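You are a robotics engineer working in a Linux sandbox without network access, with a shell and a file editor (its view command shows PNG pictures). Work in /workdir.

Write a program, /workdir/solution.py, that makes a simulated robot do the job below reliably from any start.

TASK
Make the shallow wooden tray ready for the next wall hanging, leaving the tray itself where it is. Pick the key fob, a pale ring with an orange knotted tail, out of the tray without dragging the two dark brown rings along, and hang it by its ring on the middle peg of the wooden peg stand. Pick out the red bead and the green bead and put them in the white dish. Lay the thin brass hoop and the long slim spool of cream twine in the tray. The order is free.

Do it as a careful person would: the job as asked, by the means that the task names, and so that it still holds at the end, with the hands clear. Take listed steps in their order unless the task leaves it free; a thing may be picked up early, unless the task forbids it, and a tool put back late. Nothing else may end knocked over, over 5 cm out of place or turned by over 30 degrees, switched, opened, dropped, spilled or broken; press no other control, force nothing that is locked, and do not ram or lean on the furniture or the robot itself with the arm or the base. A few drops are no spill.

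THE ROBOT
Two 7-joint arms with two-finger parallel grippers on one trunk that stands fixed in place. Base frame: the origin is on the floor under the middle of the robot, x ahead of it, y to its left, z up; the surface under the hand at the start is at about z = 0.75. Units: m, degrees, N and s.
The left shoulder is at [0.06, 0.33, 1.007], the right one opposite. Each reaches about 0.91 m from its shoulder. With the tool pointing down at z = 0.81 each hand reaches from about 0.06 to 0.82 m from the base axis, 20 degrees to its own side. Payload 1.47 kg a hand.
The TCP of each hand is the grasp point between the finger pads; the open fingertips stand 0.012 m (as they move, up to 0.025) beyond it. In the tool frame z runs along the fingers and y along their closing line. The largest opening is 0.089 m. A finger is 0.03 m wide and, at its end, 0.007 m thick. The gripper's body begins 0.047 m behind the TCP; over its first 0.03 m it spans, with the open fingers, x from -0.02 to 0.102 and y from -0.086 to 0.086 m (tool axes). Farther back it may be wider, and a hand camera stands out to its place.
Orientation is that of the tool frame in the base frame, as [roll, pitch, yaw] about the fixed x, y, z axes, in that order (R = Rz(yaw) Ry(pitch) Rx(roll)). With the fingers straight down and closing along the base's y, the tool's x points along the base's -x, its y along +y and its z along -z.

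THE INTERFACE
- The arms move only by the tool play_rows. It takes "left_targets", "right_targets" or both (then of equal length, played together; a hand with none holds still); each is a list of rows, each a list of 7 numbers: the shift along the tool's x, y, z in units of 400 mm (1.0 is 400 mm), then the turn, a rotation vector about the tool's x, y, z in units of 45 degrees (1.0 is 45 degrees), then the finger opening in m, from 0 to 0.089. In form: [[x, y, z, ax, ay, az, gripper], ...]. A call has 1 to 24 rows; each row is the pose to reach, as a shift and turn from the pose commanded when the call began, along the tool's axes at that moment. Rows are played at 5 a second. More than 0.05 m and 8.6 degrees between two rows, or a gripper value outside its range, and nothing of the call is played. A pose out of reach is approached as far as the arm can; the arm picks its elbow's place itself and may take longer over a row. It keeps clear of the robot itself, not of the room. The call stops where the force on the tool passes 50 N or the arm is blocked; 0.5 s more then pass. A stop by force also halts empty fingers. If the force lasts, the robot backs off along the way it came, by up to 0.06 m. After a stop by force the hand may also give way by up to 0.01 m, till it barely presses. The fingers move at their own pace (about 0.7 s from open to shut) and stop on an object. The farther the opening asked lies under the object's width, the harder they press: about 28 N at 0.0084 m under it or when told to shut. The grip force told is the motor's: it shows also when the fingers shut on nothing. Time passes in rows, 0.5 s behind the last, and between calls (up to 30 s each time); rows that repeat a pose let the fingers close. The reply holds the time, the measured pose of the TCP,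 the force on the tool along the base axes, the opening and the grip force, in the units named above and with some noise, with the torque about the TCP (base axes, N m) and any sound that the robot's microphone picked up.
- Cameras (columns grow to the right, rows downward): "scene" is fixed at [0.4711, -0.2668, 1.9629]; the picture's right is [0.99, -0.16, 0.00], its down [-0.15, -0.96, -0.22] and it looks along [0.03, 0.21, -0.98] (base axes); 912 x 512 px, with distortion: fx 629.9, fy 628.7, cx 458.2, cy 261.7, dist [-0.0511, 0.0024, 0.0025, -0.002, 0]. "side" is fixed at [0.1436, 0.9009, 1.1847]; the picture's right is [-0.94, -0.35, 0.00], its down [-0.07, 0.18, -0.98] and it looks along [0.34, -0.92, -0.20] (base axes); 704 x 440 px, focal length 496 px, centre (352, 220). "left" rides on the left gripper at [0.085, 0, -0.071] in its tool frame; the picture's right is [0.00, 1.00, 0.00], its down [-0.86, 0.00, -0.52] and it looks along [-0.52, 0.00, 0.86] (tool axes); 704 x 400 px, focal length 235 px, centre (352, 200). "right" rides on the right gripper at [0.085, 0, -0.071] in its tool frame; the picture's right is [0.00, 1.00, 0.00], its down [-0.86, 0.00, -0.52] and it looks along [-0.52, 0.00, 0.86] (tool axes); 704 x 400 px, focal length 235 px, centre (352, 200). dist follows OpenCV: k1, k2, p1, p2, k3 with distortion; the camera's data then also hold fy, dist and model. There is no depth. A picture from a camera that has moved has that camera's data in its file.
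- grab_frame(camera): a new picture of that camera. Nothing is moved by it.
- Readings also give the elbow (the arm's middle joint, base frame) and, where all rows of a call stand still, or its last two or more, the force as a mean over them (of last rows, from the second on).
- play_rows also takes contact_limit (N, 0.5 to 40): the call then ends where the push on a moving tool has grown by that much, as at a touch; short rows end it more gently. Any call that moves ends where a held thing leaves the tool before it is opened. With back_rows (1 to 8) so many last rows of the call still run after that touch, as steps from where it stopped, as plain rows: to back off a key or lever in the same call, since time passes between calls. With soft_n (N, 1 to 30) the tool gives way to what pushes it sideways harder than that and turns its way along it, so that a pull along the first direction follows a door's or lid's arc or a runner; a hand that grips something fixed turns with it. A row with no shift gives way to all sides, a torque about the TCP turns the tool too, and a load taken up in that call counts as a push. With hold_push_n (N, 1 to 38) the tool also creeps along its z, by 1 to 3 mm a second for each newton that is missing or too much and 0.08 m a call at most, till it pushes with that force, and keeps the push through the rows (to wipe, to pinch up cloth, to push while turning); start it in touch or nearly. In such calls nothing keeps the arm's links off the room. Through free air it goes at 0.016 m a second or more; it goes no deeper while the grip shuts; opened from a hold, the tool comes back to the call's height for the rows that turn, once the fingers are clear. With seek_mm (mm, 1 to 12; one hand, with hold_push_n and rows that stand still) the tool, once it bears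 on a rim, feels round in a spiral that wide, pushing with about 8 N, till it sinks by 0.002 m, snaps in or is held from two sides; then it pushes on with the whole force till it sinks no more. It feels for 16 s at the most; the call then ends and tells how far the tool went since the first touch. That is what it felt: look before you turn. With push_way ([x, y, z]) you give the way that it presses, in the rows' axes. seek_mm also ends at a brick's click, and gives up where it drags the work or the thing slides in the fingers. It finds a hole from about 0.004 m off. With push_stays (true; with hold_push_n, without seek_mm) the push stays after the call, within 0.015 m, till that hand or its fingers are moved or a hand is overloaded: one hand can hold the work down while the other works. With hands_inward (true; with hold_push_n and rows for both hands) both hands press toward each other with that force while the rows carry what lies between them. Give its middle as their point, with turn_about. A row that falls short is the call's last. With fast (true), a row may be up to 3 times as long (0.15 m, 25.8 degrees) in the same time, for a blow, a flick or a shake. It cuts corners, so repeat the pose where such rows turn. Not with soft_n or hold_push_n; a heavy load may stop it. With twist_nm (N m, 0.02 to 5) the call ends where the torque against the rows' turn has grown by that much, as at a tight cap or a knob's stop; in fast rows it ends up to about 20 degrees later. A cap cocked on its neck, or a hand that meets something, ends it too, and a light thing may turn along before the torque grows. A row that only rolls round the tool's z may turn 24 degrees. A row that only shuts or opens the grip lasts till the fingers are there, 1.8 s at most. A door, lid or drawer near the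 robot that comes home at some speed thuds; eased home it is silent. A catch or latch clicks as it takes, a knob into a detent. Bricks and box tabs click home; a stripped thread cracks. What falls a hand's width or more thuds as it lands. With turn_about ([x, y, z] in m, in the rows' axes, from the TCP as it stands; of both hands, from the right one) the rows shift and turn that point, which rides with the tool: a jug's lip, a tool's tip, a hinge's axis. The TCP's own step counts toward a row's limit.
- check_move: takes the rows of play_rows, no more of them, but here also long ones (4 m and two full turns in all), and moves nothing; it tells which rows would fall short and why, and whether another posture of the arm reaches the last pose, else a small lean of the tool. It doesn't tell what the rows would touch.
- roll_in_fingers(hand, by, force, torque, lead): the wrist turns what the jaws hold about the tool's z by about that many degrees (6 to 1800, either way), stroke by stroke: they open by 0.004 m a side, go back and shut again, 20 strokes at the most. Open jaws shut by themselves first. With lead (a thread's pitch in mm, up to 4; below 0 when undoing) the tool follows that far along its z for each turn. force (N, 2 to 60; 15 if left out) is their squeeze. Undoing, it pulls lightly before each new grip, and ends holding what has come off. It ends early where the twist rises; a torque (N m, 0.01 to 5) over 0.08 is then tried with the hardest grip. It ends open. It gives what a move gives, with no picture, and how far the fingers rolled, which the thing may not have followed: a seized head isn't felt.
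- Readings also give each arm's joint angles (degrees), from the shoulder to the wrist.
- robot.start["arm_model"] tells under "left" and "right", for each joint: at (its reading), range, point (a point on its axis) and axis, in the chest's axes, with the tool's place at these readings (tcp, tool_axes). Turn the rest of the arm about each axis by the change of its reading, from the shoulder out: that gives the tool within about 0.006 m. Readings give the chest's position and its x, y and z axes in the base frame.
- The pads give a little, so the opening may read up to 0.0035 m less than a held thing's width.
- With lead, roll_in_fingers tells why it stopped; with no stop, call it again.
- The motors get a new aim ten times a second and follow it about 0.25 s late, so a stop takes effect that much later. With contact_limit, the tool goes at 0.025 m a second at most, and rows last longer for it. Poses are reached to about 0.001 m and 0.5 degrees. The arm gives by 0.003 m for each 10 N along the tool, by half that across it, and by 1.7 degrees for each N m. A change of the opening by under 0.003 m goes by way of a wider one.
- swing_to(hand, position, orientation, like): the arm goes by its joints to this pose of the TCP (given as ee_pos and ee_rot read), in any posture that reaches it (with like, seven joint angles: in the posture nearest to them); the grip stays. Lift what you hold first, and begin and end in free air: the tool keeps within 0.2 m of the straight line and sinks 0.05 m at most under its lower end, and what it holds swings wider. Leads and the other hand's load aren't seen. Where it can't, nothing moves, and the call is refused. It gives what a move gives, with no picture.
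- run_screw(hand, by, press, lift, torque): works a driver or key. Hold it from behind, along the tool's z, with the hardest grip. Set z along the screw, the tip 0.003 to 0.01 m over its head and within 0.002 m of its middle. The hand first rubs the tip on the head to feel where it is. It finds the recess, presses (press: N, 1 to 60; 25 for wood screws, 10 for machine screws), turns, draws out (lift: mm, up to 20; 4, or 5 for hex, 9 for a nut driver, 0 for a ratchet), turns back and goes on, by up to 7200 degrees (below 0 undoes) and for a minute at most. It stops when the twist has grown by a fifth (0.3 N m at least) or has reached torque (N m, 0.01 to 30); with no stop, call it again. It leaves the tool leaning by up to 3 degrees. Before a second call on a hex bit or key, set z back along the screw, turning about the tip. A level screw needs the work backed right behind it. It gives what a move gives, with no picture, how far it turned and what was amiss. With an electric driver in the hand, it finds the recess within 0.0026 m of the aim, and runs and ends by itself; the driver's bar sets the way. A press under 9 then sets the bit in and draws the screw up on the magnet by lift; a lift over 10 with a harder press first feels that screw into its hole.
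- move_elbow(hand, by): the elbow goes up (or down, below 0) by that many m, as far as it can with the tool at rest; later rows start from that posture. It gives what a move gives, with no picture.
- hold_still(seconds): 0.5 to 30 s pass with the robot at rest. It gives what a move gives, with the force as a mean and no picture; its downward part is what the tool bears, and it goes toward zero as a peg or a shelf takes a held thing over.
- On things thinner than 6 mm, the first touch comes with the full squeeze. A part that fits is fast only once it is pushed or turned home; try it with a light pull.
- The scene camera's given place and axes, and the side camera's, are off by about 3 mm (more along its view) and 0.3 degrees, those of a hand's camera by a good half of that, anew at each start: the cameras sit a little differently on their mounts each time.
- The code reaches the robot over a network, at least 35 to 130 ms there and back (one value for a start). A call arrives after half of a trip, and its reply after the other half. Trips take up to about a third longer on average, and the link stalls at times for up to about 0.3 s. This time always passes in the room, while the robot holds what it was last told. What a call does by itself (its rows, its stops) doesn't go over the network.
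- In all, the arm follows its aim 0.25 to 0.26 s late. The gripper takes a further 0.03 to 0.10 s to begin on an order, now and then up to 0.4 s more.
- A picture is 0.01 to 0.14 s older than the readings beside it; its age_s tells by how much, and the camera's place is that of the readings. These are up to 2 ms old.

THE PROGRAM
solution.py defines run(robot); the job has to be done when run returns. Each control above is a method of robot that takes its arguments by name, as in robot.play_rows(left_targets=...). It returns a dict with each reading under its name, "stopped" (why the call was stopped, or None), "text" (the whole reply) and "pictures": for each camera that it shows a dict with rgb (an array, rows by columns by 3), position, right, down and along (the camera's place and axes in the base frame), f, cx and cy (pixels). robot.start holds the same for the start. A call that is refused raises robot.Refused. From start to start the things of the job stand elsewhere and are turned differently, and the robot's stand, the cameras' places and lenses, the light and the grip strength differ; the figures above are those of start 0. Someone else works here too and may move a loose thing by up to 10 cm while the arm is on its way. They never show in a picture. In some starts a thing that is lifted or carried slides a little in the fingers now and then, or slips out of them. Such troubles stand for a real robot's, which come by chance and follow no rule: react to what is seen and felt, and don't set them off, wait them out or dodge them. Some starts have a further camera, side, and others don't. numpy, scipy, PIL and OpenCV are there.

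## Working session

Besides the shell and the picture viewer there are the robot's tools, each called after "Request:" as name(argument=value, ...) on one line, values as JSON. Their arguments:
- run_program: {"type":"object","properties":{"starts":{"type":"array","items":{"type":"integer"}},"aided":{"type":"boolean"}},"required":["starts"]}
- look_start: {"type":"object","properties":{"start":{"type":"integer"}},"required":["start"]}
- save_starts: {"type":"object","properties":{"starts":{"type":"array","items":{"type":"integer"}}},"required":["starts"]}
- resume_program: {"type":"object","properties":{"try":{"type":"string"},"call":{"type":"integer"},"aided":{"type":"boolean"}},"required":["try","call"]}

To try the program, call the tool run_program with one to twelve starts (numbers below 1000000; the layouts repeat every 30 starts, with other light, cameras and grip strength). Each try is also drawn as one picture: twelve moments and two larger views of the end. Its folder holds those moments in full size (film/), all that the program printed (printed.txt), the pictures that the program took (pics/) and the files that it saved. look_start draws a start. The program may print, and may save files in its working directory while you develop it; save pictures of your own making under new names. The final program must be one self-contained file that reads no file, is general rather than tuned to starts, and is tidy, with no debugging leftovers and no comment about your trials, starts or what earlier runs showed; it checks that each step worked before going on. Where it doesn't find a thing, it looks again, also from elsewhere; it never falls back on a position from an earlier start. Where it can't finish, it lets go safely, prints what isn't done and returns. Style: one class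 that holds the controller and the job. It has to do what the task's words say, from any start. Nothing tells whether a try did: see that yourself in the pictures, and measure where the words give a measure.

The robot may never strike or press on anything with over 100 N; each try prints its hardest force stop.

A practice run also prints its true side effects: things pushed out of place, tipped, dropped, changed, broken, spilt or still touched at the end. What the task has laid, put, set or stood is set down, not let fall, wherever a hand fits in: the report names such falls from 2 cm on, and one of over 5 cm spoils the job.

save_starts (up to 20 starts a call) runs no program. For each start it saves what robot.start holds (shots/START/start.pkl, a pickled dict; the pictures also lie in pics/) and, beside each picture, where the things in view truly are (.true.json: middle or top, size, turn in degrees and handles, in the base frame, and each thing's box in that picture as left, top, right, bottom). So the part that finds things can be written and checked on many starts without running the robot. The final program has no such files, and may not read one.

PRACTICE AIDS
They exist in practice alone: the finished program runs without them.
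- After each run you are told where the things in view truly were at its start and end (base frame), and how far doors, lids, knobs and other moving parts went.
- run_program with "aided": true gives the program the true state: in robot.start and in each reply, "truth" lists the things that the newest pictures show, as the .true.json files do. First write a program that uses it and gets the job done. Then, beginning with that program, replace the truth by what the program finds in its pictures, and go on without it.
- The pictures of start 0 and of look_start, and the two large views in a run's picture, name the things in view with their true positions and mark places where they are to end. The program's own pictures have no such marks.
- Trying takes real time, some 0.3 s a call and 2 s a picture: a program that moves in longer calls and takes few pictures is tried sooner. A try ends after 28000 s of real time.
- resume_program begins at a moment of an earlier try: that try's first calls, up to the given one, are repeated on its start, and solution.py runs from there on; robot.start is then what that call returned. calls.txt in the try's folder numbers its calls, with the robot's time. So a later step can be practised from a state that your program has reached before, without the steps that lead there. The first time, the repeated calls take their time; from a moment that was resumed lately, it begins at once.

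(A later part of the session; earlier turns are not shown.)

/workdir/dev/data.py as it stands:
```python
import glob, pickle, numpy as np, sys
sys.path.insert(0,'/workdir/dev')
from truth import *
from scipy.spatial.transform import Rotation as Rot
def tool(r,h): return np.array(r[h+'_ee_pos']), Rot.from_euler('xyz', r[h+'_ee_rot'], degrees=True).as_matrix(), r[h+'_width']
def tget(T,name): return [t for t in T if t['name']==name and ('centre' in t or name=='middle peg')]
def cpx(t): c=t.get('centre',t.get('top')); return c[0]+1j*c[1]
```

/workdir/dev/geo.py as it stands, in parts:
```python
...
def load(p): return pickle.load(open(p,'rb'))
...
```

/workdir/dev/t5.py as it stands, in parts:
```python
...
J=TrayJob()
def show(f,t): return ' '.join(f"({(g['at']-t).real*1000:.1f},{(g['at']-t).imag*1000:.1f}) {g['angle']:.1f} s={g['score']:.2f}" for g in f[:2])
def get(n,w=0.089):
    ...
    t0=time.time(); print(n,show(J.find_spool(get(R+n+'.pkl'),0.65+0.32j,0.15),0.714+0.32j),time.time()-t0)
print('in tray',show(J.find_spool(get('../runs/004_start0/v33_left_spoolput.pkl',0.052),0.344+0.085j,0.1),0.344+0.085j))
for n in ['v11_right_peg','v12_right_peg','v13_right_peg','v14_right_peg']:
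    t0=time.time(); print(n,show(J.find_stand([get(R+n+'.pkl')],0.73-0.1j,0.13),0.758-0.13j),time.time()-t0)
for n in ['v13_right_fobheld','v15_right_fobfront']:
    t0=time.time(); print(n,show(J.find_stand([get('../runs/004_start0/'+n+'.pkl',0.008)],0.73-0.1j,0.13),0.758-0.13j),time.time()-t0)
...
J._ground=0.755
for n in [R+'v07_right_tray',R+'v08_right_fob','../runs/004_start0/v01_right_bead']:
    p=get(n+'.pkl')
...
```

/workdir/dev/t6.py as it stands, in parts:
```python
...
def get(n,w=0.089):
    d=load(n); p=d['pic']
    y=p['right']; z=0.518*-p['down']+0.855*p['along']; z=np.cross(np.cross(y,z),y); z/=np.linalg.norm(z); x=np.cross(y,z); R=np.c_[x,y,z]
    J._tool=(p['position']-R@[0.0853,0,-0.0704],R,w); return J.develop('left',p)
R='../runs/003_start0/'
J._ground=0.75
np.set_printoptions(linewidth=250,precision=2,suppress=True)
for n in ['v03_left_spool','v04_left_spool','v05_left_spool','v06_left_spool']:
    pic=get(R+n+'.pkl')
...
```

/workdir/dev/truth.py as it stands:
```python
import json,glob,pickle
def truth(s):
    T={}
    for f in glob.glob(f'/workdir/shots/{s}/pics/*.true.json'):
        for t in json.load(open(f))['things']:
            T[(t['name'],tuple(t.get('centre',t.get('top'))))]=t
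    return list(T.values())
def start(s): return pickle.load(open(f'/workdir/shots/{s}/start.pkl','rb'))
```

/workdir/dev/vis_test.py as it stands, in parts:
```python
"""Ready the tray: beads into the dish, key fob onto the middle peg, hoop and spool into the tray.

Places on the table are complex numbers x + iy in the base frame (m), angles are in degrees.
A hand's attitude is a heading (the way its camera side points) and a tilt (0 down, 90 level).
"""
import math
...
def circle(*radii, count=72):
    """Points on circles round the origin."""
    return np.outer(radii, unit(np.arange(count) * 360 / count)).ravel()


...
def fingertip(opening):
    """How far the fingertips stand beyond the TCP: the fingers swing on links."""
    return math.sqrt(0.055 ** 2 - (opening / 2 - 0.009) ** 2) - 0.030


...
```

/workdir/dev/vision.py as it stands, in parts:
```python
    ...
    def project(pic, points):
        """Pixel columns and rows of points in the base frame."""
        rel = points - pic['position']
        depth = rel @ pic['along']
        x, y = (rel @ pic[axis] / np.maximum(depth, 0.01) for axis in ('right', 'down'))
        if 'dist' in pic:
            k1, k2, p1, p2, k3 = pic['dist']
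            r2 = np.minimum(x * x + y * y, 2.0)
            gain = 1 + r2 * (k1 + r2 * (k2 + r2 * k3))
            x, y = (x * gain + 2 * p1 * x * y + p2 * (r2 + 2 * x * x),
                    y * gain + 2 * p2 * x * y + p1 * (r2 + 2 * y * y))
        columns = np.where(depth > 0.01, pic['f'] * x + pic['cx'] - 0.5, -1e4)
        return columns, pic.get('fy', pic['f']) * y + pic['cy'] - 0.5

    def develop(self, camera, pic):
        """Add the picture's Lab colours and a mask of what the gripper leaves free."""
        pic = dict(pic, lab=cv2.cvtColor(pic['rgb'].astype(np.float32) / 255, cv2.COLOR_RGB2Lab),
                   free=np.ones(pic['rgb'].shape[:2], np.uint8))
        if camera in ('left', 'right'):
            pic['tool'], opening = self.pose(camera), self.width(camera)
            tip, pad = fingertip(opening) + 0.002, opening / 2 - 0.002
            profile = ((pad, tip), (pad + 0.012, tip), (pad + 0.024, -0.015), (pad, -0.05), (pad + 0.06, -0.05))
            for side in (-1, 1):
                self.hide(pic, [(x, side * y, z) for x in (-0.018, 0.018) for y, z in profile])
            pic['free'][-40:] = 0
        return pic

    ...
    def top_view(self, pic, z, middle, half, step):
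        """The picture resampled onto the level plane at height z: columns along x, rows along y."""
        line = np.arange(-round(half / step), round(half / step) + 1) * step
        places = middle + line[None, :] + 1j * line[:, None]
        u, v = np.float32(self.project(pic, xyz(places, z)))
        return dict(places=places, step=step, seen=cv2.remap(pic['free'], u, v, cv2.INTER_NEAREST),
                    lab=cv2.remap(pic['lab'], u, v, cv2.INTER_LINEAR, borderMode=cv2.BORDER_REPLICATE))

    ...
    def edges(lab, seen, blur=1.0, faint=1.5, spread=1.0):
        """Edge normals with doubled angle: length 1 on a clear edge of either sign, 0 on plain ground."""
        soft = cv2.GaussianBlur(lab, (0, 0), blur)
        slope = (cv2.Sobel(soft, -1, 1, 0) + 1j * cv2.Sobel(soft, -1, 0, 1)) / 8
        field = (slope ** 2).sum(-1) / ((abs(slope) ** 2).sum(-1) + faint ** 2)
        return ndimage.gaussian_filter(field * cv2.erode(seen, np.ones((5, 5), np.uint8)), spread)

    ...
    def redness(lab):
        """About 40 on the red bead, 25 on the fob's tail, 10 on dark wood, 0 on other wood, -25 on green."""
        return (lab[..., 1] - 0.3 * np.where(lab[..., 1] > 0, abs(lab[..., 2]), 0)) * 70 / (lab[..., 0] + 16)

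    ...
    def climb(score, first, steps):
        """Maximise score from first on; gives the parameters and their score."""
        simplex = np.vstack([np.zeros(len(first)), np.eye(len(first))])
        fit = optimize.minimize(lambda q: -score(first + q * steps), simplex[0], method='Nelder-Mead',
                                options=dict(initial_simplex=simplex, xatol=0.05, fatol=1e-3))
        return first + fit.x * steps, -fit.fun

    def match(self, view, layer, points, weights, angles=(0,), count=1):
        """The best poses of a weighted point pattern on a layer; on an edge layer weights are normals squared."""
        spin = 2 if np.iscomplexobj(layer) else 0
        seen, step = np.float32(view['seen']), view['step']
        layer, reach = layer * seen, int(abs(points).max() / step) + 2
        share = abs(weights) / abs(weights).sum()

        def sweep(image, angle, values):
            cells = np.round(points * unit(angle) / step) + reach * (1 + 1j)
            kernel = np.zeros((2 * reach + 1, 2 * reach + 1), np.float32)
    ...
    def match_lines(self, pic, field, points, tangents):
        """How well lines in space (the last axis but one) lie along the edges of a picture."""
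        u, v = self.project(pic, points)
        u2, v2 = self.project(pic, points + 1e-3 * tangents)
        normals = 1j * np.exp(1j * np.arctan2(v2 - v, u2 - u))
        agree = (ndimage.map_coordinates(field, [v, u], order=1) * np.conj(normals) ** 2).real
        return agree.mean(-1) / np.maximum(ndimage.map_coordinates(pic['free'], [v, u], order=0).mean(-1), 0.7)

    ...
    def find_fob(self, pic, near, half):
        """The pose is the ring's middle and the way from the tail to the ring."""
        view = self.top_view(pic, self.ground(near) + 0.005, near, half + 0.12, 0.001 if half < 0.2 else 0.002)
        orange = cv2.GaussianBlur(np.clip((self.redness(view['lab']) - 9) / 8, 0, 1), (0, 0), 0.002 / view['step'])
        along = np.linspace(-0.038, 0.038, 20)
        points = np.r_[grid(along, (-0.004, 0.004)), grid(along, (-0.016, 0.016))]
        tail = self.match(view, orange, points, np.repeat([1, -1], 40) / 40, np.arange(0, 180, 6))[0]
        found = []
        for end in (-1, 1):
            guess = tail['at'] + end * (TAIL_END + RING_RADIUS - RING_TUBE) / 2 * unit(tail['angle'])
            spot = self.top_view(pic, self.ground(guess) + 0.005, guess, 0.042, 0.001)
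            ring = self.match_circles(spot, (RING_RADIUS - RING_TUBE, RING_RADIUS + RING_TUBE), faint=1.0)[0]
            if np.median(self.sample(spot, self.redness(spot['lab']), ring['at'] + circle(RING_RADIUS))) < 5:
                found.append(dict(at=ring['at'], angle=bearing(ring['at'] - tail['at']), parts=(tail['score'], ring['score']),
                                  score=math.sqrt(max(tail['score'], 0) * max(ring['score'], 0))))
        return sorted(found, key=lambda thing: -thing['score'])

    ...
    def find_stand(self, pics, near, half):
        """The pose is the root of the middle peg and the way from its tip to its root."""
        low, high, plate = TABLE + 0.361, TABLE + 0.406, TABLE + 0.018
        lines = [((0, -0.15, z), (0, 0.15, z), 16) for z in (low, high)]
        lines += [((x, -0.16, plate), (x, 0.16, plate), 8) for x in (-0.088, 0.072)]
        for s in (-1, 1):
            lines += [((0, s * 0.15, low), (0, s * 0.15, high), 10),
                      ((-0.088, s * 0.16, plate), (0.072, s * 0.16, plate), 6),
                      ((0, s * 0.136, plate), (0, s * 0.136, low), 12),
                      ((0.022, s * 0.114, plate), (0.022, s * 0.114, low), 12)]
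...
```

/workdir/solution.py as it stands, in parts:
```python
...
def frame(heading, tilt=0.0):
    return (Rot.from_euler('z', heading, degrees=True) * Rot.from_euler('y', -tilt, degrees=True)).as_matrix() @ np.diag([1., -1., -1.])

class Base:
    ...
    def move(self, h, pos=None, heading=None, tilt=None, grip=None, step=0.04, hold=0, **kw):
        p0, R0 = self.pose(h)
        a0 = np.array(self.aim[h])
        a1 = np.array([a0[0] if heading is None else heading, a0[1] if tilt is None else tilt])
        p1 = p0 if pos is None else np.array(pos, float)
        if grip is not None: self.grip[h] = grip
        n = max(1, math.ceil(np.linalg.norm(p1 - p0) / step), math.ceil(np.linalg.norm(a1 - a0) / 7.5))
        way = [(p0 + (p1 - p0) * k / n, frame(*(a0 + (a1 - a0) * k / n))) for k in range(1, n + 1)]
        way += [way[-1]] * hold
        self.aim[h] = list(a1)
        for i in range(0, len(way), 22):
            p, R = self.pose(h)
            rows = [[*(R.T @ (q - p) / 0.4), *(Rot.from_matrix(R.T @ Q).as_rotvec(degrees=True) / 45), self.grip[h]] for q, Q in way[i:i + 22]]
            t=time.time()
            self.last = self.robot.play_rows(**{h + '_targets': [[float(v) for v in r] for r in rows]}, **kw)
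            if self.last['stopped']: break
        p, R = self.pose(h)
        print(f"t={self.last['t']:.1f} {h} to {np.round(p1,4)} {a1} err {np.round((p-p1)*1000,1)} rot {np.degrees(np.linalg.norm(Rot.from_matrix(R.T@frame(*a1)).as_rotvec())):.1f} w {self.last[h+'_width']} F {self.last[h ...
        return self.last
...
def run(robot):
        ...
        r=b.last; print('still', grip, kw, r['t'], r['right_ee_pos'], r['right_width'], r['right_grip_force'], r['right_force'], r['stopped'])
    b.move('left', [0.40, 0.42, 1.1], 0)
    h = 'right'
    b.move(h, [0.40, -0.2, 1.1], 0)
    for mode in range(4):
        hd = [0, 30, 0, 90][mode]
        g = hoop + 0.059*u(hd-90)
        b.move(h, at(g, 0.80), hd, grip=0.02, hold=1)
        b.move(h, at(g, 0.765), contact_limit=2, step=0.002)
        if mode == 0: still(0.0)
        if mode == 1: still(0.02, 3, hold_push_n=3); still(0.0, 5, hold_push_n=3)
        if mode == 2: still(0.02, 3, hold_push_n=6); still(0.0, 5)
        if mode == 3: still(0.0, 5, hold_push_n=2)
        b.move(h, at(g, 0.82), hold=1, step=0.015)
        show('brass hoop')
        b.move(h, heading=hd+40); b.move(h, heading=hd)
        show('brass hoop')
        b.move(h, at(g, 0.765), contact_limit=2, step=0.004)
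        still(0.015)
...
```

```bash
cd /workdir/dev; cat > job.py <<'EOF'
"""Ready the tray: beads into the dish, key fob onto the middle peg, hoop and spool into the tray.

Places on the table are complex numbers x + iy in the base frame (m); angles are in degrees.
A hand's attitude is a heading (the way its camera side points) and a tilt (0 down, 90 level).
"""
import math

import cv2
import numpy as np
from scipy import ndimage, optimize, spatial
from scipy.spatial.transform import Rotation


def unit(degrees):
    return np.exp(1j * np.radians(degrees))


def bearing(way):
    return np.angle(way, deg=True)


def xyz(place, z):
    return np.stack(np.broadcast_arrays(np.real(place), np.imag(place), z), -1)


def circle(*radii, count=72):
    """Points on circles round the origin."""
    return np.outer(radii, unit(np.arange(count) * 360 / count)).ravel()


def grid(xs, ys):
    return np.add.outer(np.asarray(xs), 1j * np.asarray(ys)).ravel()


def rectangle(half, count=24):
    """Points on a rectangle round the origin: first its two sides along x, then the two along y."""
    along = np.linspace(-1, 1, count)
    return np.r_[grid(half[0] * along, (-half[1], half[1])), grid((-half[0], half[0]), half[1] * along)]


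def attitude(heading, tilt):
    return Rotation.from_euler('ZY', (heading, -tilt), degrees=True).as_matrix() @ np.diag([1, -1, -1])


def fingertip(opening):
    """How far the fingertips stand beyond the TCP: the fingers swing on links."""
    return math.sqrt(0.055 ** 2 - (opening / 2 - 0.009) ** 2) - 0.030


# Shapes of the things
TABLE = 0.75
FLOOR = TABLE + 0.005  # of the tray and of the dish
TRAY_OUTER, TRAY_INNER, TRAY_RIM = (0.125, 0.085), (0.119, 0.079), TABLE + 0.026
DISH_RADIUS, DISH_FLAT, DISH_RIM = 0.0825, 0.06, TABLE + 0.033
BEAD_RADIUS, HOOP_RADIUS, SPOOL_HALF, SPOOL_RADIUS = 0.012, 0.059, 0.0755, 0.019
RING_RADIUS, RING_TUBE, TAIL_WIDTH, TAIL_END = 0.024, 0.005, 0.0148, 0.112
DARK_RINGS = {'large ring': 0.0295, 'small ring': 0.024}
PEG_LENGTH, PEG_HEIGHT, PLATE_TOP = 0.07, TABLE + 0.386, TABLE + 0.018
OUTLINES = {
    'tray': np.r_[rectangle(TRAY_INNER, 80), rectangle(TRAY_OUTER, 80)],
    'dish': circle(DISH_FLAT, 0.07, DISH_RADIUS, count=120),
    'stand': rectangle((0.08, 0.16), 80) - 0.008,
    'red bead': circle(0.005, BEAD_RADIUS, count=16),
    'green bead': circle(0.005, BEAD_RADIUS, count=16),
    'fob': np.r_[circle(RING_RADIUS + RING_TUBE), rectangle((0.044, TAIL_WIDTH / 2)) - 0.068],
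    'hoop': circle(HOOP_RADIUS + 0.002),
    'spool': np.r_[grid(np.linspace(-1, 1, 24) * SPOOL_HALF, (-SPOOL_RADIUS, SPOOL_RADIUS)),
                   grid((-SPOOL_HALF, SPOOL_HALF), (-0.01, 0, 0.01))],
    **{name: circle(radius - RING_TUBE, radius + RING_TUBE) for name, radius in DARK_RINGS.items()}}

# How each kind is gripped: the opening before, the widths that tell of a good hold, the opening that
# lets it go, the TCP's height over the ground, the tilt, and where its middle may lie from the TCP
GRIPS = {
    'bead': dict(opening=0.044, widths=(0.017, 0.028), release=0.032, height=0.029, tilt=0, offsets=(0,)),
    'fob': dict(opening=0.034, widths=(0.005, 0.018), release=0.04, height=0.0245, tilt=0, offsets=(0.048,)),
    'hoop': dict(opening=0.02, widths=(0.0025, 0.009), release=0.015, height=0.025, tilt=0,
                 offsets=(1j * HOOP_RADIUS, -1j * HOOP_RADIUS)),
    'spool': dict(opening=0.056, widths=(0.03, 0.043), release=0.05, height=0.033, tilt=15, offsets=(0,))}

# The match that counts as a sighting
SURE = {'tray': 0.55, 'dish': 0.55, 'stand': 0.4, 'ring': 0.3, 'bead': 0.55, 'fob': 0.58, 'hoop': 0.45, 'spool': 0.45}

# The robot's places
HANDS = ('left', 'right')
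CAMERA = np.array([0.085, 0, -0.071])
OPEN, WRIST_RANGE = 0.089, 160
CARRY, LOW_VIEW, HIGH_VIEW, OVERHEAD = TABLE + 0.078, TABLE + 0.115, TABLE + 0.24, TABLE + 0.35
REST = {'left': 0.38 + 0.44j, 'right': 0.38 - 0.44j}
LOOKOUTS = (0.4 - 0.25j, 0.42 + 0.25j, 0.3 + 0j)
WORK_MIDDLE, WORK_HALF = 0.55 + 0j, 0.6
ATTEMPTS = 7


def kind(name):
    return name.split()[-1]


class TrayJob:
    """Finds each thing with the hand cameras, moves it, and looks again until it lies where it should."""

    def __init__(self, robot):
        self.robot = robot
        self.reading = robot.start
        self.shoulder = {hand: complex(*robot.start['arm_model'][hand]['point'][0][:2]) for hand in HANDS}
        self.commanded = {hand: self.pose(hand) for hand in HANDS}
        self.opening = dict.fromkeys(HANDS, OPEN)
        self.hand = None  # the one that is away from its rest
        self.held = None  # what it holds, how, and where that was taken
        self.things = {}  # last known poses
        self.on_peg = False
        self.overview = [self.develop(hand, robot.start['pictures'][hand]) for hand in HANDS]

    # ------------------------------------------------------------------ the job

    def run(self):
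        steps = ('red bead', 'green bead', 'fob', 'hoop', 'spool')
        try:
            self.survey()
            undone = [name for name in steps if not self.put_away(name)]
            undone += [name for name in reversed(steps) if name not in undone and not self.put_away(name)]
            self.use(None)
        except (RuntimeError, self.robot.Refused) as trouble:
            print(f'The job is not done: {trouble}.')
        else:
            print(f"Not in its place: {', '.join(undone)}." if undone else 'All is in its place.')

    def survey(self):
        """Turn both hands to their rests, and find the stand, the tray and the dish."""
        for hand in HANDS:
            self.move(hand, REST[hand], OVERHEAD, 0, 15)
        stand = self.find_stand(self.overview, 0.7 + 0j, 0.36)[0]
        for lookout in LOOKOUTS:
            if stand['score'] > 0.7 * SURE['stand']:
                break
            self.travel(self.use(self.nearer_hand(lookout)), lookout, OVERHEAD, 0, 60)
            stand = self.find_stand([self.look(self.hand)], 0.7 + 0j, 0.36)[0]
        self.things['stand'] = stand
        for name in ('dish', 'tray'):
            self.locate(name)

    def put_away(self, name):
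        """Bring a thing to its place, unless it is seen there. Tells whether it is there."""
        for attempt in range(ATTEMPTS + 1):
            try:
                if not self.held and self.is_in_place(name):
                    return True
                if attempt < ATTEMPTS:
                    if not self.held:
                        self.pick(name)
                    {'bead': self.lay_in_dish, 'fob': self.hang}.get(kind(name), self.lay_in_tray)()
            except LookupError as trouble:
                print(f'{name}: {trouble}.')
                break
            except (RuntimeError, self.robot.Refused) as trouble:
                print(f'{name}: {trouble}.')
                self.back_off()
        if self.held:
            self.put_back()
        return False

    def is_in_place(self, name):
        if name == 'fob':
            self.on_peg = self.on_peg and self.fob_hangs()
            if self.on_peg:
                return True
        self.locate(name)
        if kind(name) == 'bead':
            return abs(self.things[name]['at'] - self.things['dish']['at']) < DISH_FLAT + 0.005
        return name != 'fob' and self.inside('tray', self.outline(name), TRAY_OUTER).all()

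    def pick(self, name):
        grip = GRIPS[kind(name)]
        hand = self.use(self.hand_for(name, self.things[name]['at']))
        heading, offset = self.plan_grasp(name)
        self.opening[hand] = grip['opening']
        self.travel(hand, self.things[name]['at'] - offset * unit(heading), CARRY, heading, grip['tilt'])
        if not self.spot(name, self.look(hand), self.things[name]['at'], 0.02):
            raise RuntimeError('no longer where it was seen')
        if kind(name) in ('fob', 'spool'):
            heading, offset = self.plan_grasp(name, heading)
        place = self.things[name]['at'] - offset * unit(heading)
        self.move(hand, place, CARRY, heading, grip['tilt'])

        z, flat = self.ground(place) + grip['height'], kind(name) in ('fob', 'hoop')
        if self.lower(hand, z - 0.008 * flat) > z + 0.006:
            raise RuntimeError('the fingers met something on the way down')
        if kind(name) == 'hoop':
            self.move(hand, still=3, hold_push_n=5)
        self.set_opening(hand, 0)
        self.held = dict(name=name, offset=offset, angle=self.things[name]['angle'] - heading,
                         taken=(place, heading, grip['tilt']))
        del self.things[name]
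        self.check_hold()
        self.move(hand, place, CARRY, heading, grip['tilt'], step=0.012)

    def lay_in_dish(self):
        hand, grip = self.hand, GRIPS['bead']
        pic = self.look_before_laying('dish', lambda z: self.view(self.things['dish']['at'], z, tilt=30))
        dish = self.things['dish']['at']
        line = np.arange(-0.048, 0.049, 0.004)
        middles = dish + grid(line, line)[abs(grid(line, line)) < DISH_FLAT - BEAD_RADIUS]
        self.set_down(*self.plan_spot(middles, self.dish_contents(pic), 0.01), grip['tilt'])

    def lay_in_tray(self):
        hand, name = self.hand, self.held['name']
        grip = GRIPS[name]

        def look_down(z):
            tray = self.things['tray']
            heading = min(self.headings(tray['at'], tray['angle'] + 90, 180),
                          key=lambda way: abs(way - self.outward(tray['at'])))
            self.travel(hand, tray['at'], z, heading, grip['tilt'])
            return self.look(hand)

        pic = self.look_before_laying('tray', look_down)
        self.find_rings(pic)
        self.measure_hold(pic)
        tray = self.things['tray']
        middles = tray['at'] + grid(np.arange(-0.06, 0.061, 0.003), np.arange(-0.03, 0.031, 0.003)) * unit(tray['angle'])
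        self.set_down(*self.plan_spot(middles, [], 0.009), grip['tilt'])

    def look_before_laying(self, name, look_from):
        """Make sure of where a vessel stands, from as low as will do."""
        for z in (CARRY, HIGH_VIEW):
            pic = look_from(z)
            if self.spot(name, pic, self.things[name]['at'], 0.12):
                return pic
        self.put_back()
        self.locate(name)
        raise RuntimeError(f'the {name} was not where it had been seen')

    def set_down(self, place, heading, tilt, leeway=0.012):
        """Lower the held thing until it rests, let go and rise."""
        hand, grip = self.hand, GRIPS[kind(self.held['name'])]
        self.travel(hand, place, CARRY, heading, tilt)
        z = self.ground(place) + grip['height']
        if self.lower(hand, z - 0.008) > z + leeway:
            raise RuntimeError('it came to rest too high')
        self.forget_hold()
        self.set_opening(hand, grip['release'])
        self.move(hand, place, CARRY, heading, tilt, step=0.012)

    def put_back(self):
        """Lay the held thing down where it was taken."""
        try:
            self.set_down(*self.held['taken'], leeway=math.inf)
        except RuntimeError as trouble:
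            print(f'While laying it back: {trouble}.')
            self.back_off()

    def hang(self):
        hand, stand = self.hand, self.things['stand']
        ring = np.array([self.held['offset'].real, 0, 0.021])

        def ring_to(gap, z=PEG_HEIGHT, **options):
            stand = self.things['stand']
            tcp = xyz(stand['at'] - gap * unit(stand['angle']), z) - attitude(stand['angle'], 90) @ ring
            return self.move(hand, complex(*tcp[:2]), tcp[2], stand['angle'], 90, **options)

        if self.stance(hand)[4] < 45:
            self.travel(hand, stand['at'] - 0.26 * unit(stand['angle']), CARRY, stand['angle'], 0)
        for gap, half in ((0.22, 0.13), (0.13, 0.02)):
            ring_to(gap, step=0.025, still=2)
            pic = self.look(hand)
            if not self.spot('stand', pic, self.things['stand']['at'], half):
                raise RuntimeError('the stand is not where it was seen')
            ring = self.find_held_ring(pic)
        ring_to(PEG_LENGTH + 0.025, step=0.015)
        if ring_to(0.028, step=0.004, contact_limit=2):
            raise RuntimeError('the ring bumped against the peg')
        if not ring_to(0.028, PEG_HEIGHT - 0.028, step=0.002, still=0, contact_limit=2):
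            ring_to(0.028)
            raise RuntimeError('the ring did not come to rest on the peg')
        self.held, self.on_peg = None, True
        self.things['fob'] = dict(at=self.things['stand']['at'] - 0.05 * unit(stand['angle']), angle=0)
        self.set_opening(hand, GRIPS['fob']['release'])
        ring_to(0.2, PEG_HEIGHT - 0.012, step=0.02)

    def fob_hangs(self):
        """Look from the front for the orange tail under the middle peg."""
        hand, stand = self.use('right'), self.things['stand']
        self.opening[hand] = OPEN
        self.travel(hand, stand['at'] - 0.22 * unit(stand['angle']), PEG_HEIGHT - 0.06, stand['angle'], 90)
        for _ in range(3):
            pic = self.look(hand)
            self.spot('stand', pic, self.things['stand']['at'], 0.12)
            if self.tail_under_peg(pic) > 0.6:
                return True
            self.move(hand, still=8)
        return False

    def back_off(self):
        """Draw the hand back from whatever it was at."""
        if self.hand:
            x, y, z, heading, tilt = self.stance(self.hand)
            if not self.held:
                self.set_opening(self.hand, max(self.opening[self.hand], self.width(self.hand) + 0.012))
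            if tilt > 45:
                self.move(self.hand, complex(x, y) - self.intrusion(complex(x, y), 0.2), step=0.015)
            else:
                self.move(self.hand, z=max(z, CARRY), step=0.012)

    # ------------------------------------------------------------------ what the hand holds

    def check_hold(self):
        low, high = GRIPS[kind(self.held['name'])]['widths']
        if not low < self.width(self.hand) < high:
            self.forget_hold()
            raise RuntimeError('the fingers do not hold it')

    def forget_hold(self):
        """Note the held thing as lying under the hand."""
        x, y, _, heading, _ = self.stance(self.hand)
        self.things[self.held['name']] = dict(at=complex(x, y) + self.held['offset'] * unit(heading),
                                              angle=heading + self.held['angle'])
        self.held = None

    def measure_hold(self, pic):
        """See how the hoop or the spool lies in the fingers; lay it back for a new grip if it hangs askew."""
        name = self.held['name']
        x, y, z, heading, _ = self.stance(self.hand)
        found = self.find(name, pic, complex(x, y) + self.held['offset'] * unit(heading), 0.03, z - GRIPS[name]['height'])
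        if not found or found[0]['score'] < 0.8 * SURE[name]:
            self.put_back()
            raise RuntimeError('it did not lie level in the fingers')
        self.held.update(offset=(found[0]['at'] - complex(x, y)) / unit(heading), angle=found[0]['angle'] - heading)

    # ------------------------------------------------------------------ planning

    def outline(self, name):
        return self.things[name]['at'] + OUTLINES[name] * unit(self.things[name]['angle'])

    def inside(self, name, places, half):
        local = (places - self.things[name]['at']) / unit(self.things[name]['angle'])
        return (abs(local.real) < half[0]) & (abs(local.imag) < half[1])

    def ground(self, place):
        """The height of what a thing at this place lies on."""
        if 'tray' in self.things and self.inside('tray', place, TRAY_INNER):
            return FLOOR
        if 'dish' in self.things and abs(place - self.things['dish']['at']) < DISH_RADIUS:
            return FLOOR
        return PLATE_TOP if self.inside('stand', place, (0.088, 0.16)) else TABLE

    def intrusion(self, place, gap):
        """The shift by which a place lies nearer than gap to the stand's front."""
        stand = self.things['stand']
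        local = (place - stand['at']) / unit(stand['angle'])
        return max(local.real + gap, 0) * (abs(local.imag) < 0.27) * unit(stand['angle'])

    def nearer_hand(self, place):
        return 'left' if place.imag > 0.15 else 'right'

    def hand_for(self, name, place):
        """The dish and the peg are the right hand's work, as far as it reaches."""
        if kind(name) not in ('hoop', 'spool') and abs(place - self.shoulder['right']) < 0.7:
            return 'right'
        return self.nearer_hand(place)

    def outward(self, place, hand=None):
        return bearing(place - self.shoulder[hand or self.hand])

    def headings(self, place, first, spacing):
        """Evenly spaced headings, held to what the wrist can take at this place."""
        outward = self.outward(place)
        return outward + np.clip(bearing(unit(np.arange(0, 360, spacing) + first - outward)), -WRIST_RANGE, WRIST_RANGE)

    @staticmethod
    def clearance(obstacles, places, enough):
        """The least distance of each row of places from the obstacles, counted up to enough."""
        tree = spatial.cKDTree(xyz(obstacles, 0))
        return np.minimum(tree.query(xyz(places, 0), distance_upper_bound=enough)[0].min(-1), enough)

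    def room(self, obstacles, places, heading, opening, enough):
        """The room left round the fingers, and between the upper hand and the stand."""
        places = np.atleast_1d(places)[:, None]
        pads = opening / 2 + np.array([0, 0.011])
        fingers = grid(np.linspace(-0.015, 0.015, 5), np.r_[pads, -pads])
        body = np.r_[grid((-0.04, 0.04), (-0.09, -0.04, 0, 0.04, 0.09)), grid((0.08, 0.125), (-0.04, 0, 0.04))]
        stand = self.things['stand']
        posts = stand['at'] + grid((0, 0.022), (-0.136, -0.114, 0.114, 0.136)) * unit(stand['angle'])
        return np.minimum(self.clearance(obstacles, places + fingers * unit(heading), enough),
                          self.clearance(posts, places + body * unit(heading), enough + 0.03) - 0.03)

    def obstacles(self, *ignored):
        return np.concatenate([self.outline(name) for name in self.things
                               if name not in ignored and not (name == 'fob' and self.on_peg)])

    def plan_grasp(self, name, near=None):
        """The heading and the side from which the fingers have the most room, with little turning."""
        thing, grip = self.things[name], GRIPS[kind(name)]
        obstacles, wish = self.obstacles(name), self.outward(thing['at']) if near is None else near
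        headings = self.headings(thing['at'], thing['angle'], {'fob': 360, 'spool': 180}.get(name, 10))
        return max(((heading, offset) for heading in headings for offset in grip['offsets']),
                   key=lambda way: self.room(obstacles, thing['at'] - way[1] * unit(way[0]), way[0], grip['opening'], 0.015)[0]
                   - abs(way[0] - wish) * (1e-4 if name == 'spool' else 2e-5))

    def plan_spot(self, middles, contents, enough):
        """Where and how to set the held thing down, so that it and the opening fingers have room.

        The spool has to cross the hoop: with one end inside it, it still rests on the tray's floor.
        """
        name, offset = self.held['name'], self.held['offset']
        obstacles = np.r_[self.obstacles('hoop'), contents]
        shape = OUTLINES[name] if name != 'hoop' else np.r_[OUTLINES[name], circle(0.03, count=12)]
        rings = [self.things[ring]['at'] for ring in DARK_RINGS if ring in self.things]
        plans = []
        for heading in self.headings(middles.mean(), 0, 4 if name == 'spool' else 15):
            way, places = unit(heading + self.held['angle']), middles - offset * unit(heading)
            worth = np.minimum(self.clearance(obstacles, middles[:, None] + shape * way, enough),
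                               self.room(obstacles, places, heading, GRIPS[kind(name)]['release'], enough))
            if name == 'hoop' and rings:
                worth += 0.05 * abs(middles[:, None] - rings).min(1)
            elif name == 'spool' and 'hoop' in self.things:
                ends = middles[:, None] + np.array([-1, 1]) * SPOOL_HALF * way
                worth -= 0.05 * abs(ends - self.things['hoop']['at']).min(1)
            else:
                worth -= 0.01 * abs(middles - middles.mean())
            plans.append((worth.max() - 1e-5 * abs(heading - self.outward(middles.mean())), places[worth.argmax()], heading))
        return max(plans, key=lambda plan: plan[0])[1:]

    # ------------------------------------------------------------------ moving

    def pose(self, hand):
        return (np.array(self.reading[hand + '_ee_pos']),
                Rotation.from_euler('xyz', self.reading[hand + '_ee_rot'], degrees=True).as_matrix())

    def width(self, hand):
        return self.reading[hand + '_width']

    def stance(self, hand):
        """The commanded pose as x, y, z, heading and tilt, the heading counted the way the wrist is wound."""
        position, axes = self.commanded[hand]
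        outward = self.outward(complex(*position[:2]), hand)
        heading = outward + bearing(1j * complex(*axes[:2, 1]) / unit(outward))
        return np.r_[position, heading, math.degrees(math.atan2(axes[2, 0], -axes[2, 2]))]

    def move(self, hand, place=None, z=None, heading=None, tilt=None, step=0.04, still=1, **options):
        """Go in a straight line and stand for some rows. Tells whether a touch ended the move."""
        begin = self.stance(hand)
        wanted = ((None, None) if place is None else (place.real, place.imag)) + (z, heading, tilt)
        end = np.array([old if new is None else new for old, new in zip(begin, wanted)])
        count = math.ceil(max(math.dist(begin[:3], end[:3]) / step, math.dist(begin[3:], end[3:]) / 7.5))
        way = [(q[:3], attitude(*q[3:])) for q in [*np.linspace(begin, end, count + 1)[1:], *[end] * still]]
        for first in range(0, len(way), 22):
            if self.play(hand, way[first:first + 22], **options):
                return True
        if not options and math.dist(self.pose(hand)[0], end[:3]) > 0.012:
            raise RuntimeError('the arm does not reach that far')
        return False

    def play(self, hand, poses, **options):
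        position, axes = self.commanded[hand]
        rows = [np.r_[axes.T @ (point - position) / 0.4, Rotation.from_matrix(axes.T @ turn).as_rotvec(degrees=True) / 45,
                      self.opening[hand]].tolist() for point, turn in poses]
        self.reading = self.robot.play_rows(**{hand + '_targets': rows}, **options)
        stop, (position, axes) = self.reading['stopped'], self.pose(hand)
        if not stop and 'hold_push_n' not in options and math.dist(position, poses[-1][0]) < 0.012:
            position = (position + poses[-1][0]) / 2
            axes = Rotation.from_matrix([axes, poses[-1][1]]).mean().as_matrix()
        self.commanded[hand] = position, axes
        if self.held and stop and 'left the tool' in stop:
            self.forget_hold()
            raise RuntimeError('it slipped out of the fingers')
        if self.held:
            self.check_hold()
        if stop and not ('contact_limit' in options and 'as was asked' in stop):
            raise RuntimeError(stop)
        return bool(stop)

    def set_opening(self, hand, opening):
        self.opening[hand] = min(opening, OPEN)
        self.move(hand, still=5)

    def lower(self, hand, z):
        """Sink slowly to z or to a touch; gives the height reached."""
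        self.move(hand, z=z, step=0.0025, still=0, contact_limit=2)
        return self.pose(hand)[0][2]

    def travel(self, hand, place, z, heading, tilt):
        """Go over the things on the table, and come to rest."""
        if self.stance(hand)[2] < CARRY - 0.005:
            self.move(hand, z=CARRY, step=0.012)
        self.move(hand, place, z, heading, tilt, step=0.028 if self.held else 0.04, still=2)

    def use(self, hand):
        """Only one hand is out at a time."""
        if self.hand not in (hand, None):
            self.travel(self.hand, REST[self.hand], OVERHEAD, 0, 15)
        self.hand = hand
        return hand

    # ------------------------------------------------------------------ looking for things

    def look(self, camera):
        return self.develop(camera, self.robot.grab_frame(camera=camera)['pictures'][camera])

    def view(self, target, z, tilt=25):
        """A picture that shows the target just over the fingers, taken clear of the stand."""
        target -= self.intrusion(target, 0.1)
        heading = self.outward(target)
        ahead, _, rise = attitude(0, tilt) @ CAMERA
        back = ahead + (z + rise - TRAY_RIM) * math.tan(math.radians(tilt - 15))
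        if not self.held:
            self.opening[self.hand] = OPEN
        self.travel(self.hand, target - back * unit(heading), z, heading, tilt)
        return self.look(self.hand)

    def find(self, name, pic, near, half, ground=None):
        """Poses within half of near at which the picture may show the thing, the best first."""
        ground = self.ground(near) if ground is None else ground
        found = getattr(self, 'find_' + kind(name))(*([pic] if name == 'stand' else pic, near, half),
                                                    *([] if name == 'stand' else [ground]),
                                                    *name.split()[:-1])
        return [thing for thing in found if abs(thing['at'] - near) < 1.42 * half]

    def spot(self, name, pic, near, half):
        """Note the thing's pose if the picture clearly shows it, and tell whether it does."""
        found = self.find(name, pic, near, half)
        seen = bool(found) and found[0]['score'] >= SURE[kind(name)]
        if seen:
            self.things[name] = found[0]
        return seen

    def guesses(self, name):
        """Places worth a close look: where the thing was, then what ever wider views suggest."""
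        def hints(pics, near, half):
            found = sorted((thing for pic in pics for thing in self.find(name, pic, near, half)),
                           key=lambda thing: -thing['score'])
            return [thing['at'] for thing in found if thing['score'] > 0.4 * SURE[kind(name)]
                    and abs(thing['at'] - self.shoulder[self.nearer_hand(thing['at'])]) < 0.85][:3]

        if name in self.things:
            last = self.things[name]['at']
            yield last
            yield from hints([self.view(last, HIGH_VIEW)], last, 0.25)
        else:
            yield from hints(self.overview, WORK_MIDDLE, WORK_HALF)
        for lookout in LOOKOUTS:
            self.use(self.nearer_hand(lookout))
            self.opening[self.hand] = OPEN
            self.travel(self.hand, lookout, OVERHEAD, 0, 30)
            yield from hints([self.look(self.hand)], WORK_MIDDLE, WORK_HALF)
        self.use(None)
        yield from hints([self.look('scene')], WORK_MIDDLE, WORK_HALF)

    def locate(self, name):
        """Search until the thing is seen from close by, and take stock of what lies round it."""
        for guess in self.guesses(name):
            for _ in range(3):
                self.use(self.hand_for(name, guess))
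                pic = self.view(guess, LOW_VIEW)
                found = self.find(name, pic, guess, 0.12)
                if not found or found[0]['score'] < 0.6 * SURE[kind(name)]:
                    break
                if abs(found[0]['at'] - guess) > 0.04:
                    guess = found[0]['at']
                elif found[0]['score'] < SURE[kind(name)]:
                    break
                else:
                    self.things[name] = found[0]
                    return self.take_stock(pic, name)
        raise LookupError(f'the {name} is nowhere to be seen')

    def take_stock(self, pic, name):
        def close(other):
            return other in self.things and abs(self.things[other]['at'] - self.things[name]['at']) < 0.15

        for vessel in ('dish', 'tray'):
            if vessel != name and close(vessel):
                self.spot(vessel, pic, self.things[vessel]['at'], 0.1)
        if close('tray'):
            self.find_rings(pic)
            for other in ('red bead', 'green bead', 'fob'):
                if other != name and (other not in self.things or close(other)):
                    self.spot(other, pic, self.things['tray']['at'], 0.12)

    # ------------------------------------------------------------------ pictures

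    @staticmethod
    def project(pic, points):
        """Pixel columns and rows of points in the base frame."""
        rel = points - pic['position']
        depth = rel @ pic['along']
        x, y = (rel @ pic[axis] / np.maximum(depth, 0.01) for axis in ('right', 'down'))
        if 'dist' in pic:
            k1, k2, p1, p2, k3 = pic['dist']
            r2 = np.minimum(x * x + y * y, 2.0)
            gain = 1 + r2 * (k1 + r2 * (k2 + r2 * k3))
            x, y = (x * gain + 2 * p1 * x * y + p2 * (r2 + 2 * x * x),
                    y * gain + 2 * p2 * x * y + p1 * (r2 + 2 * y * y))
        columns = np.where(depth > 0.01, pic['f'] * x + pic['cx'] - 0.5, -1e4)
        return columns, pic.get('fy', pic['f']) * y + pic['cy'] - 0.5

    def develop(self, camera, pic):
        """Add the picture's Lab colours and a mask of what the gripper leaves free."""
        pic = dict(pic, lab=cv2.cvtColor(pic['rgb'].astype(np.float32) / 255, cv2.COLOR_RGB2Lab),
                   free=np.ones(pic['rgb'].shape[:2], np.uint8))
        if camera in HANDS:
            position, axes = pic['tool'] = self.pose(camera)
            tip, pad = fingertip(self.width(camera)) + 0.002, self.width(camera) / 2 - 0.002
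            profile = ((pad, tip), (pad + 0.012, tip), (pad + 0.024, -0.015), (pad, -0.05), (pad + 0.06, -0.05))
            for sides in ([(-1, 1)] if self.held else [(-1,), (1,)]):
                corners = np.array([(x, side * y, z) for side in sides for x in (-0.018, 0.018) for y, z in profile])
                pixels = np.stack(self.project(pic, position + corners @ axes.T), -1)
                cv2.fillConvexPoly(pic['free'], cv2.convexHull(np.int32(pixels)), 0)
            pic['free'][-40:] = 0
        return pic

    def top_view(self, pic, z, middle, half, step):
        """The picture resampled onto the level plane at height z: columns along x, rows along y."""
        line = np.arange(-round(half / step), round(half / step) + 1) * step
        places = middle + line[None, :] + 1j * line[:, None]
        u, v = np.float32(self.project(pic, xyz(places, z)))
        return dict(places=places, step=step, seen=cv2.remap(pic['free'], u, v, cv2.INTER_NEAREST),
                    lab=cv2.remap(pic['lab'], u, v, cv2.INTER_LINEAR, borderMode=cv2.BORDER_REPLICATE))

    @staticmethod
    def sample(view, layer, places):
        cells = (np.atleast_1d(places) - view['places'][0, 0]) / view['step']
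        return ndimage.map_coordinates(layer, [cells.imag, cells.real], order=1)

    @staticmethod
    def slope(image):
        return (cv2.Sobel(image, -1, 1, 0) + 1j * cv2.Sobel(image, -1, 0, 1)) / 8

    def edges(self, lab, seen, blur=1.0, faint=1.5, spread=1.0):
        """Edge normals with doubled angle: length 1 on a clear edge of either sign, 0 on plain ground."""
        slope = self.slope(cv2.GaussianBlur(lab, (0, 0), blur))
        field = (slope ** 2).sum(-1) / ((abs(slope) ** 2).sum(-1) + faint ** 2)
        return ndimage.gaussian_filter(field * cv2.erode(seen, np.ones((5, 5), np.uint8)), spread)

    @staticmethod
    def redness(lab):
        """About 40 on the red bead, 25 on the fob's tail, 10 on dark wood, 0 on other wood, -25 on green."""
        return (lab[..., 1] - 0.3 * np.where(lab[..., 1] > 0, abs(lab[..., 2]), 0)) * 70 / (lab[..., 0] + 16)

    @staticmethod
    def chroma(lab):
        return np.hypot(lab[..., 1], lab[..., 2]) * 70 / (lab[..., 0] + 16)

    @staticmethod
    def climb(score, first, steps):
        """Maximise score from first on; gives the parameters and their score."""
        simplex = np.vstack([np.zeros(len(first)), np.eye(len(first))])
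        fit = optimize.minimize(lambda q: -score(first + q * steps), simplex[0], method='Nelder-Mead',
                                options=dict(initial_simplex=simplex, xatol=0.05, fatol=1e-3))
        return first + fit.x * steps, -fit.fun

    def match(self, view, layer, points, weights, angles=(0,), count=1):
        """The best poses of a weighted point pattern on a layer; on an edge layer weights are normals squared."""
        spin = 2 if np.iscomplexobj(layer) else 0
        seen, step = np.float32(view['seen']), view['step']
        layer, reach = layer * seen, int(abs(points).max() / step) + 2
        share = abs(weights) / abs(weights).sum()

        def sweep(image, angle, values):
            cells = np.round(points * unit(angle) / step) + reach * (1 + 1j)
            kernel = np.zeros((2 * reach + 1, 2 * reach + 1), np.float32)
            np.add.at(kernel, (cells.imag.astype(int), cells.real.astype(int)), values)
            return cv2.filter2D(np.float32(image), -1, kernel, borderType=cv2.BORDER_CONSTANT)

        def score(pose):
            places = complex(*pose[:2]) + points * unit(pose[2])
            total = (self.sample(view, layer, places) * np.conj(weights * unit(spin * pose[2]))).real.sum()
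            return total / max(self.sample(view, seen, places) @ share, 0.7)

        maps = []
        for angle in angles:
            turned = weights * unit(spin * angle)
            total = sweep(layer.real, angle, turned.real) + (sweep(layer.imag, angle, turned.imag) if spin else 0)
            maps.append(total / np.maximum(sweep(seen, angle, share), 0.7))
        best, turn = np.max(maps, 0), np.argmax(maps, 0)
        peaks = np.flatnonzero(best == ndimage.maximum_filter(best, int(0.04 / step)))
        found = []
        for peak in peaks[np.argsort(-best.flat[peaks])[:count]]:
            place = view['places'].flat[peak]
            pose, value = self.climb(score, np.array([place.real, place.imag, angles[turn.flat[peak]]]),
                                     np.array([step, step, 1.5]))
            found.append(dict(at=complex(*pose[:2]), angle=pose[2], score=value))
        return sorted(found, key=lambda thing: -thing['score'])

    def match_circles(self, view, radii, count=1, faint=1.5):
        points = circle(*radii)
        return self.match(view, self.edges(view['lab'], view['seen'], faint=faint), points,
                          (points / abs(points)) ** 2 / len(points), count=count)

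    def match_lines(self, pic, field, points, tangents):
        """How well lines in space (the last axis but one) lie along the edges of a picture."""
        u, v = self.project(pic, points)
        u2, v2 = self.project(pic, points + 1e-3 * tangents)
        normals = 1j * np.exp(1j * np.arctan2(v2 - v, u2 - u))
        agree = (ndimage.map_coordinates(field, [v, u], order=1) * np.conj(normals) ** 2).real
        return agree.mean(-1) / np.maximum(ndimage.map_coordinates(pic['free'], [v, u], order=0).mean(-1), 0.7)

    # ------------------------------------------------------------------ recognising things

    def find_tray(self, pic, near, half, ground):
        view = self.top_view(pic, TRAY_RIM, near, half + 0.15, 0.002 if half < 0.2 else 0.003)
        points = np.r_[rectangle(TRAY_OUTER), rectangle(TRAY_INNER)]
        return self.match(view, self.edges(view['lab'], view['seen']), points,
                          np.repeat([-1, 1, -1, 1], 48) / len(points) + 0j, np.arange(0, 180, 3), 3)

    def find_dish(self, pic, near, half, ground):
        view = self.top_view(pic, DISH_RIM, near, half + 0.09, 0.002)
        grey = np.float32(self.chroma(view['lab']) < 15)
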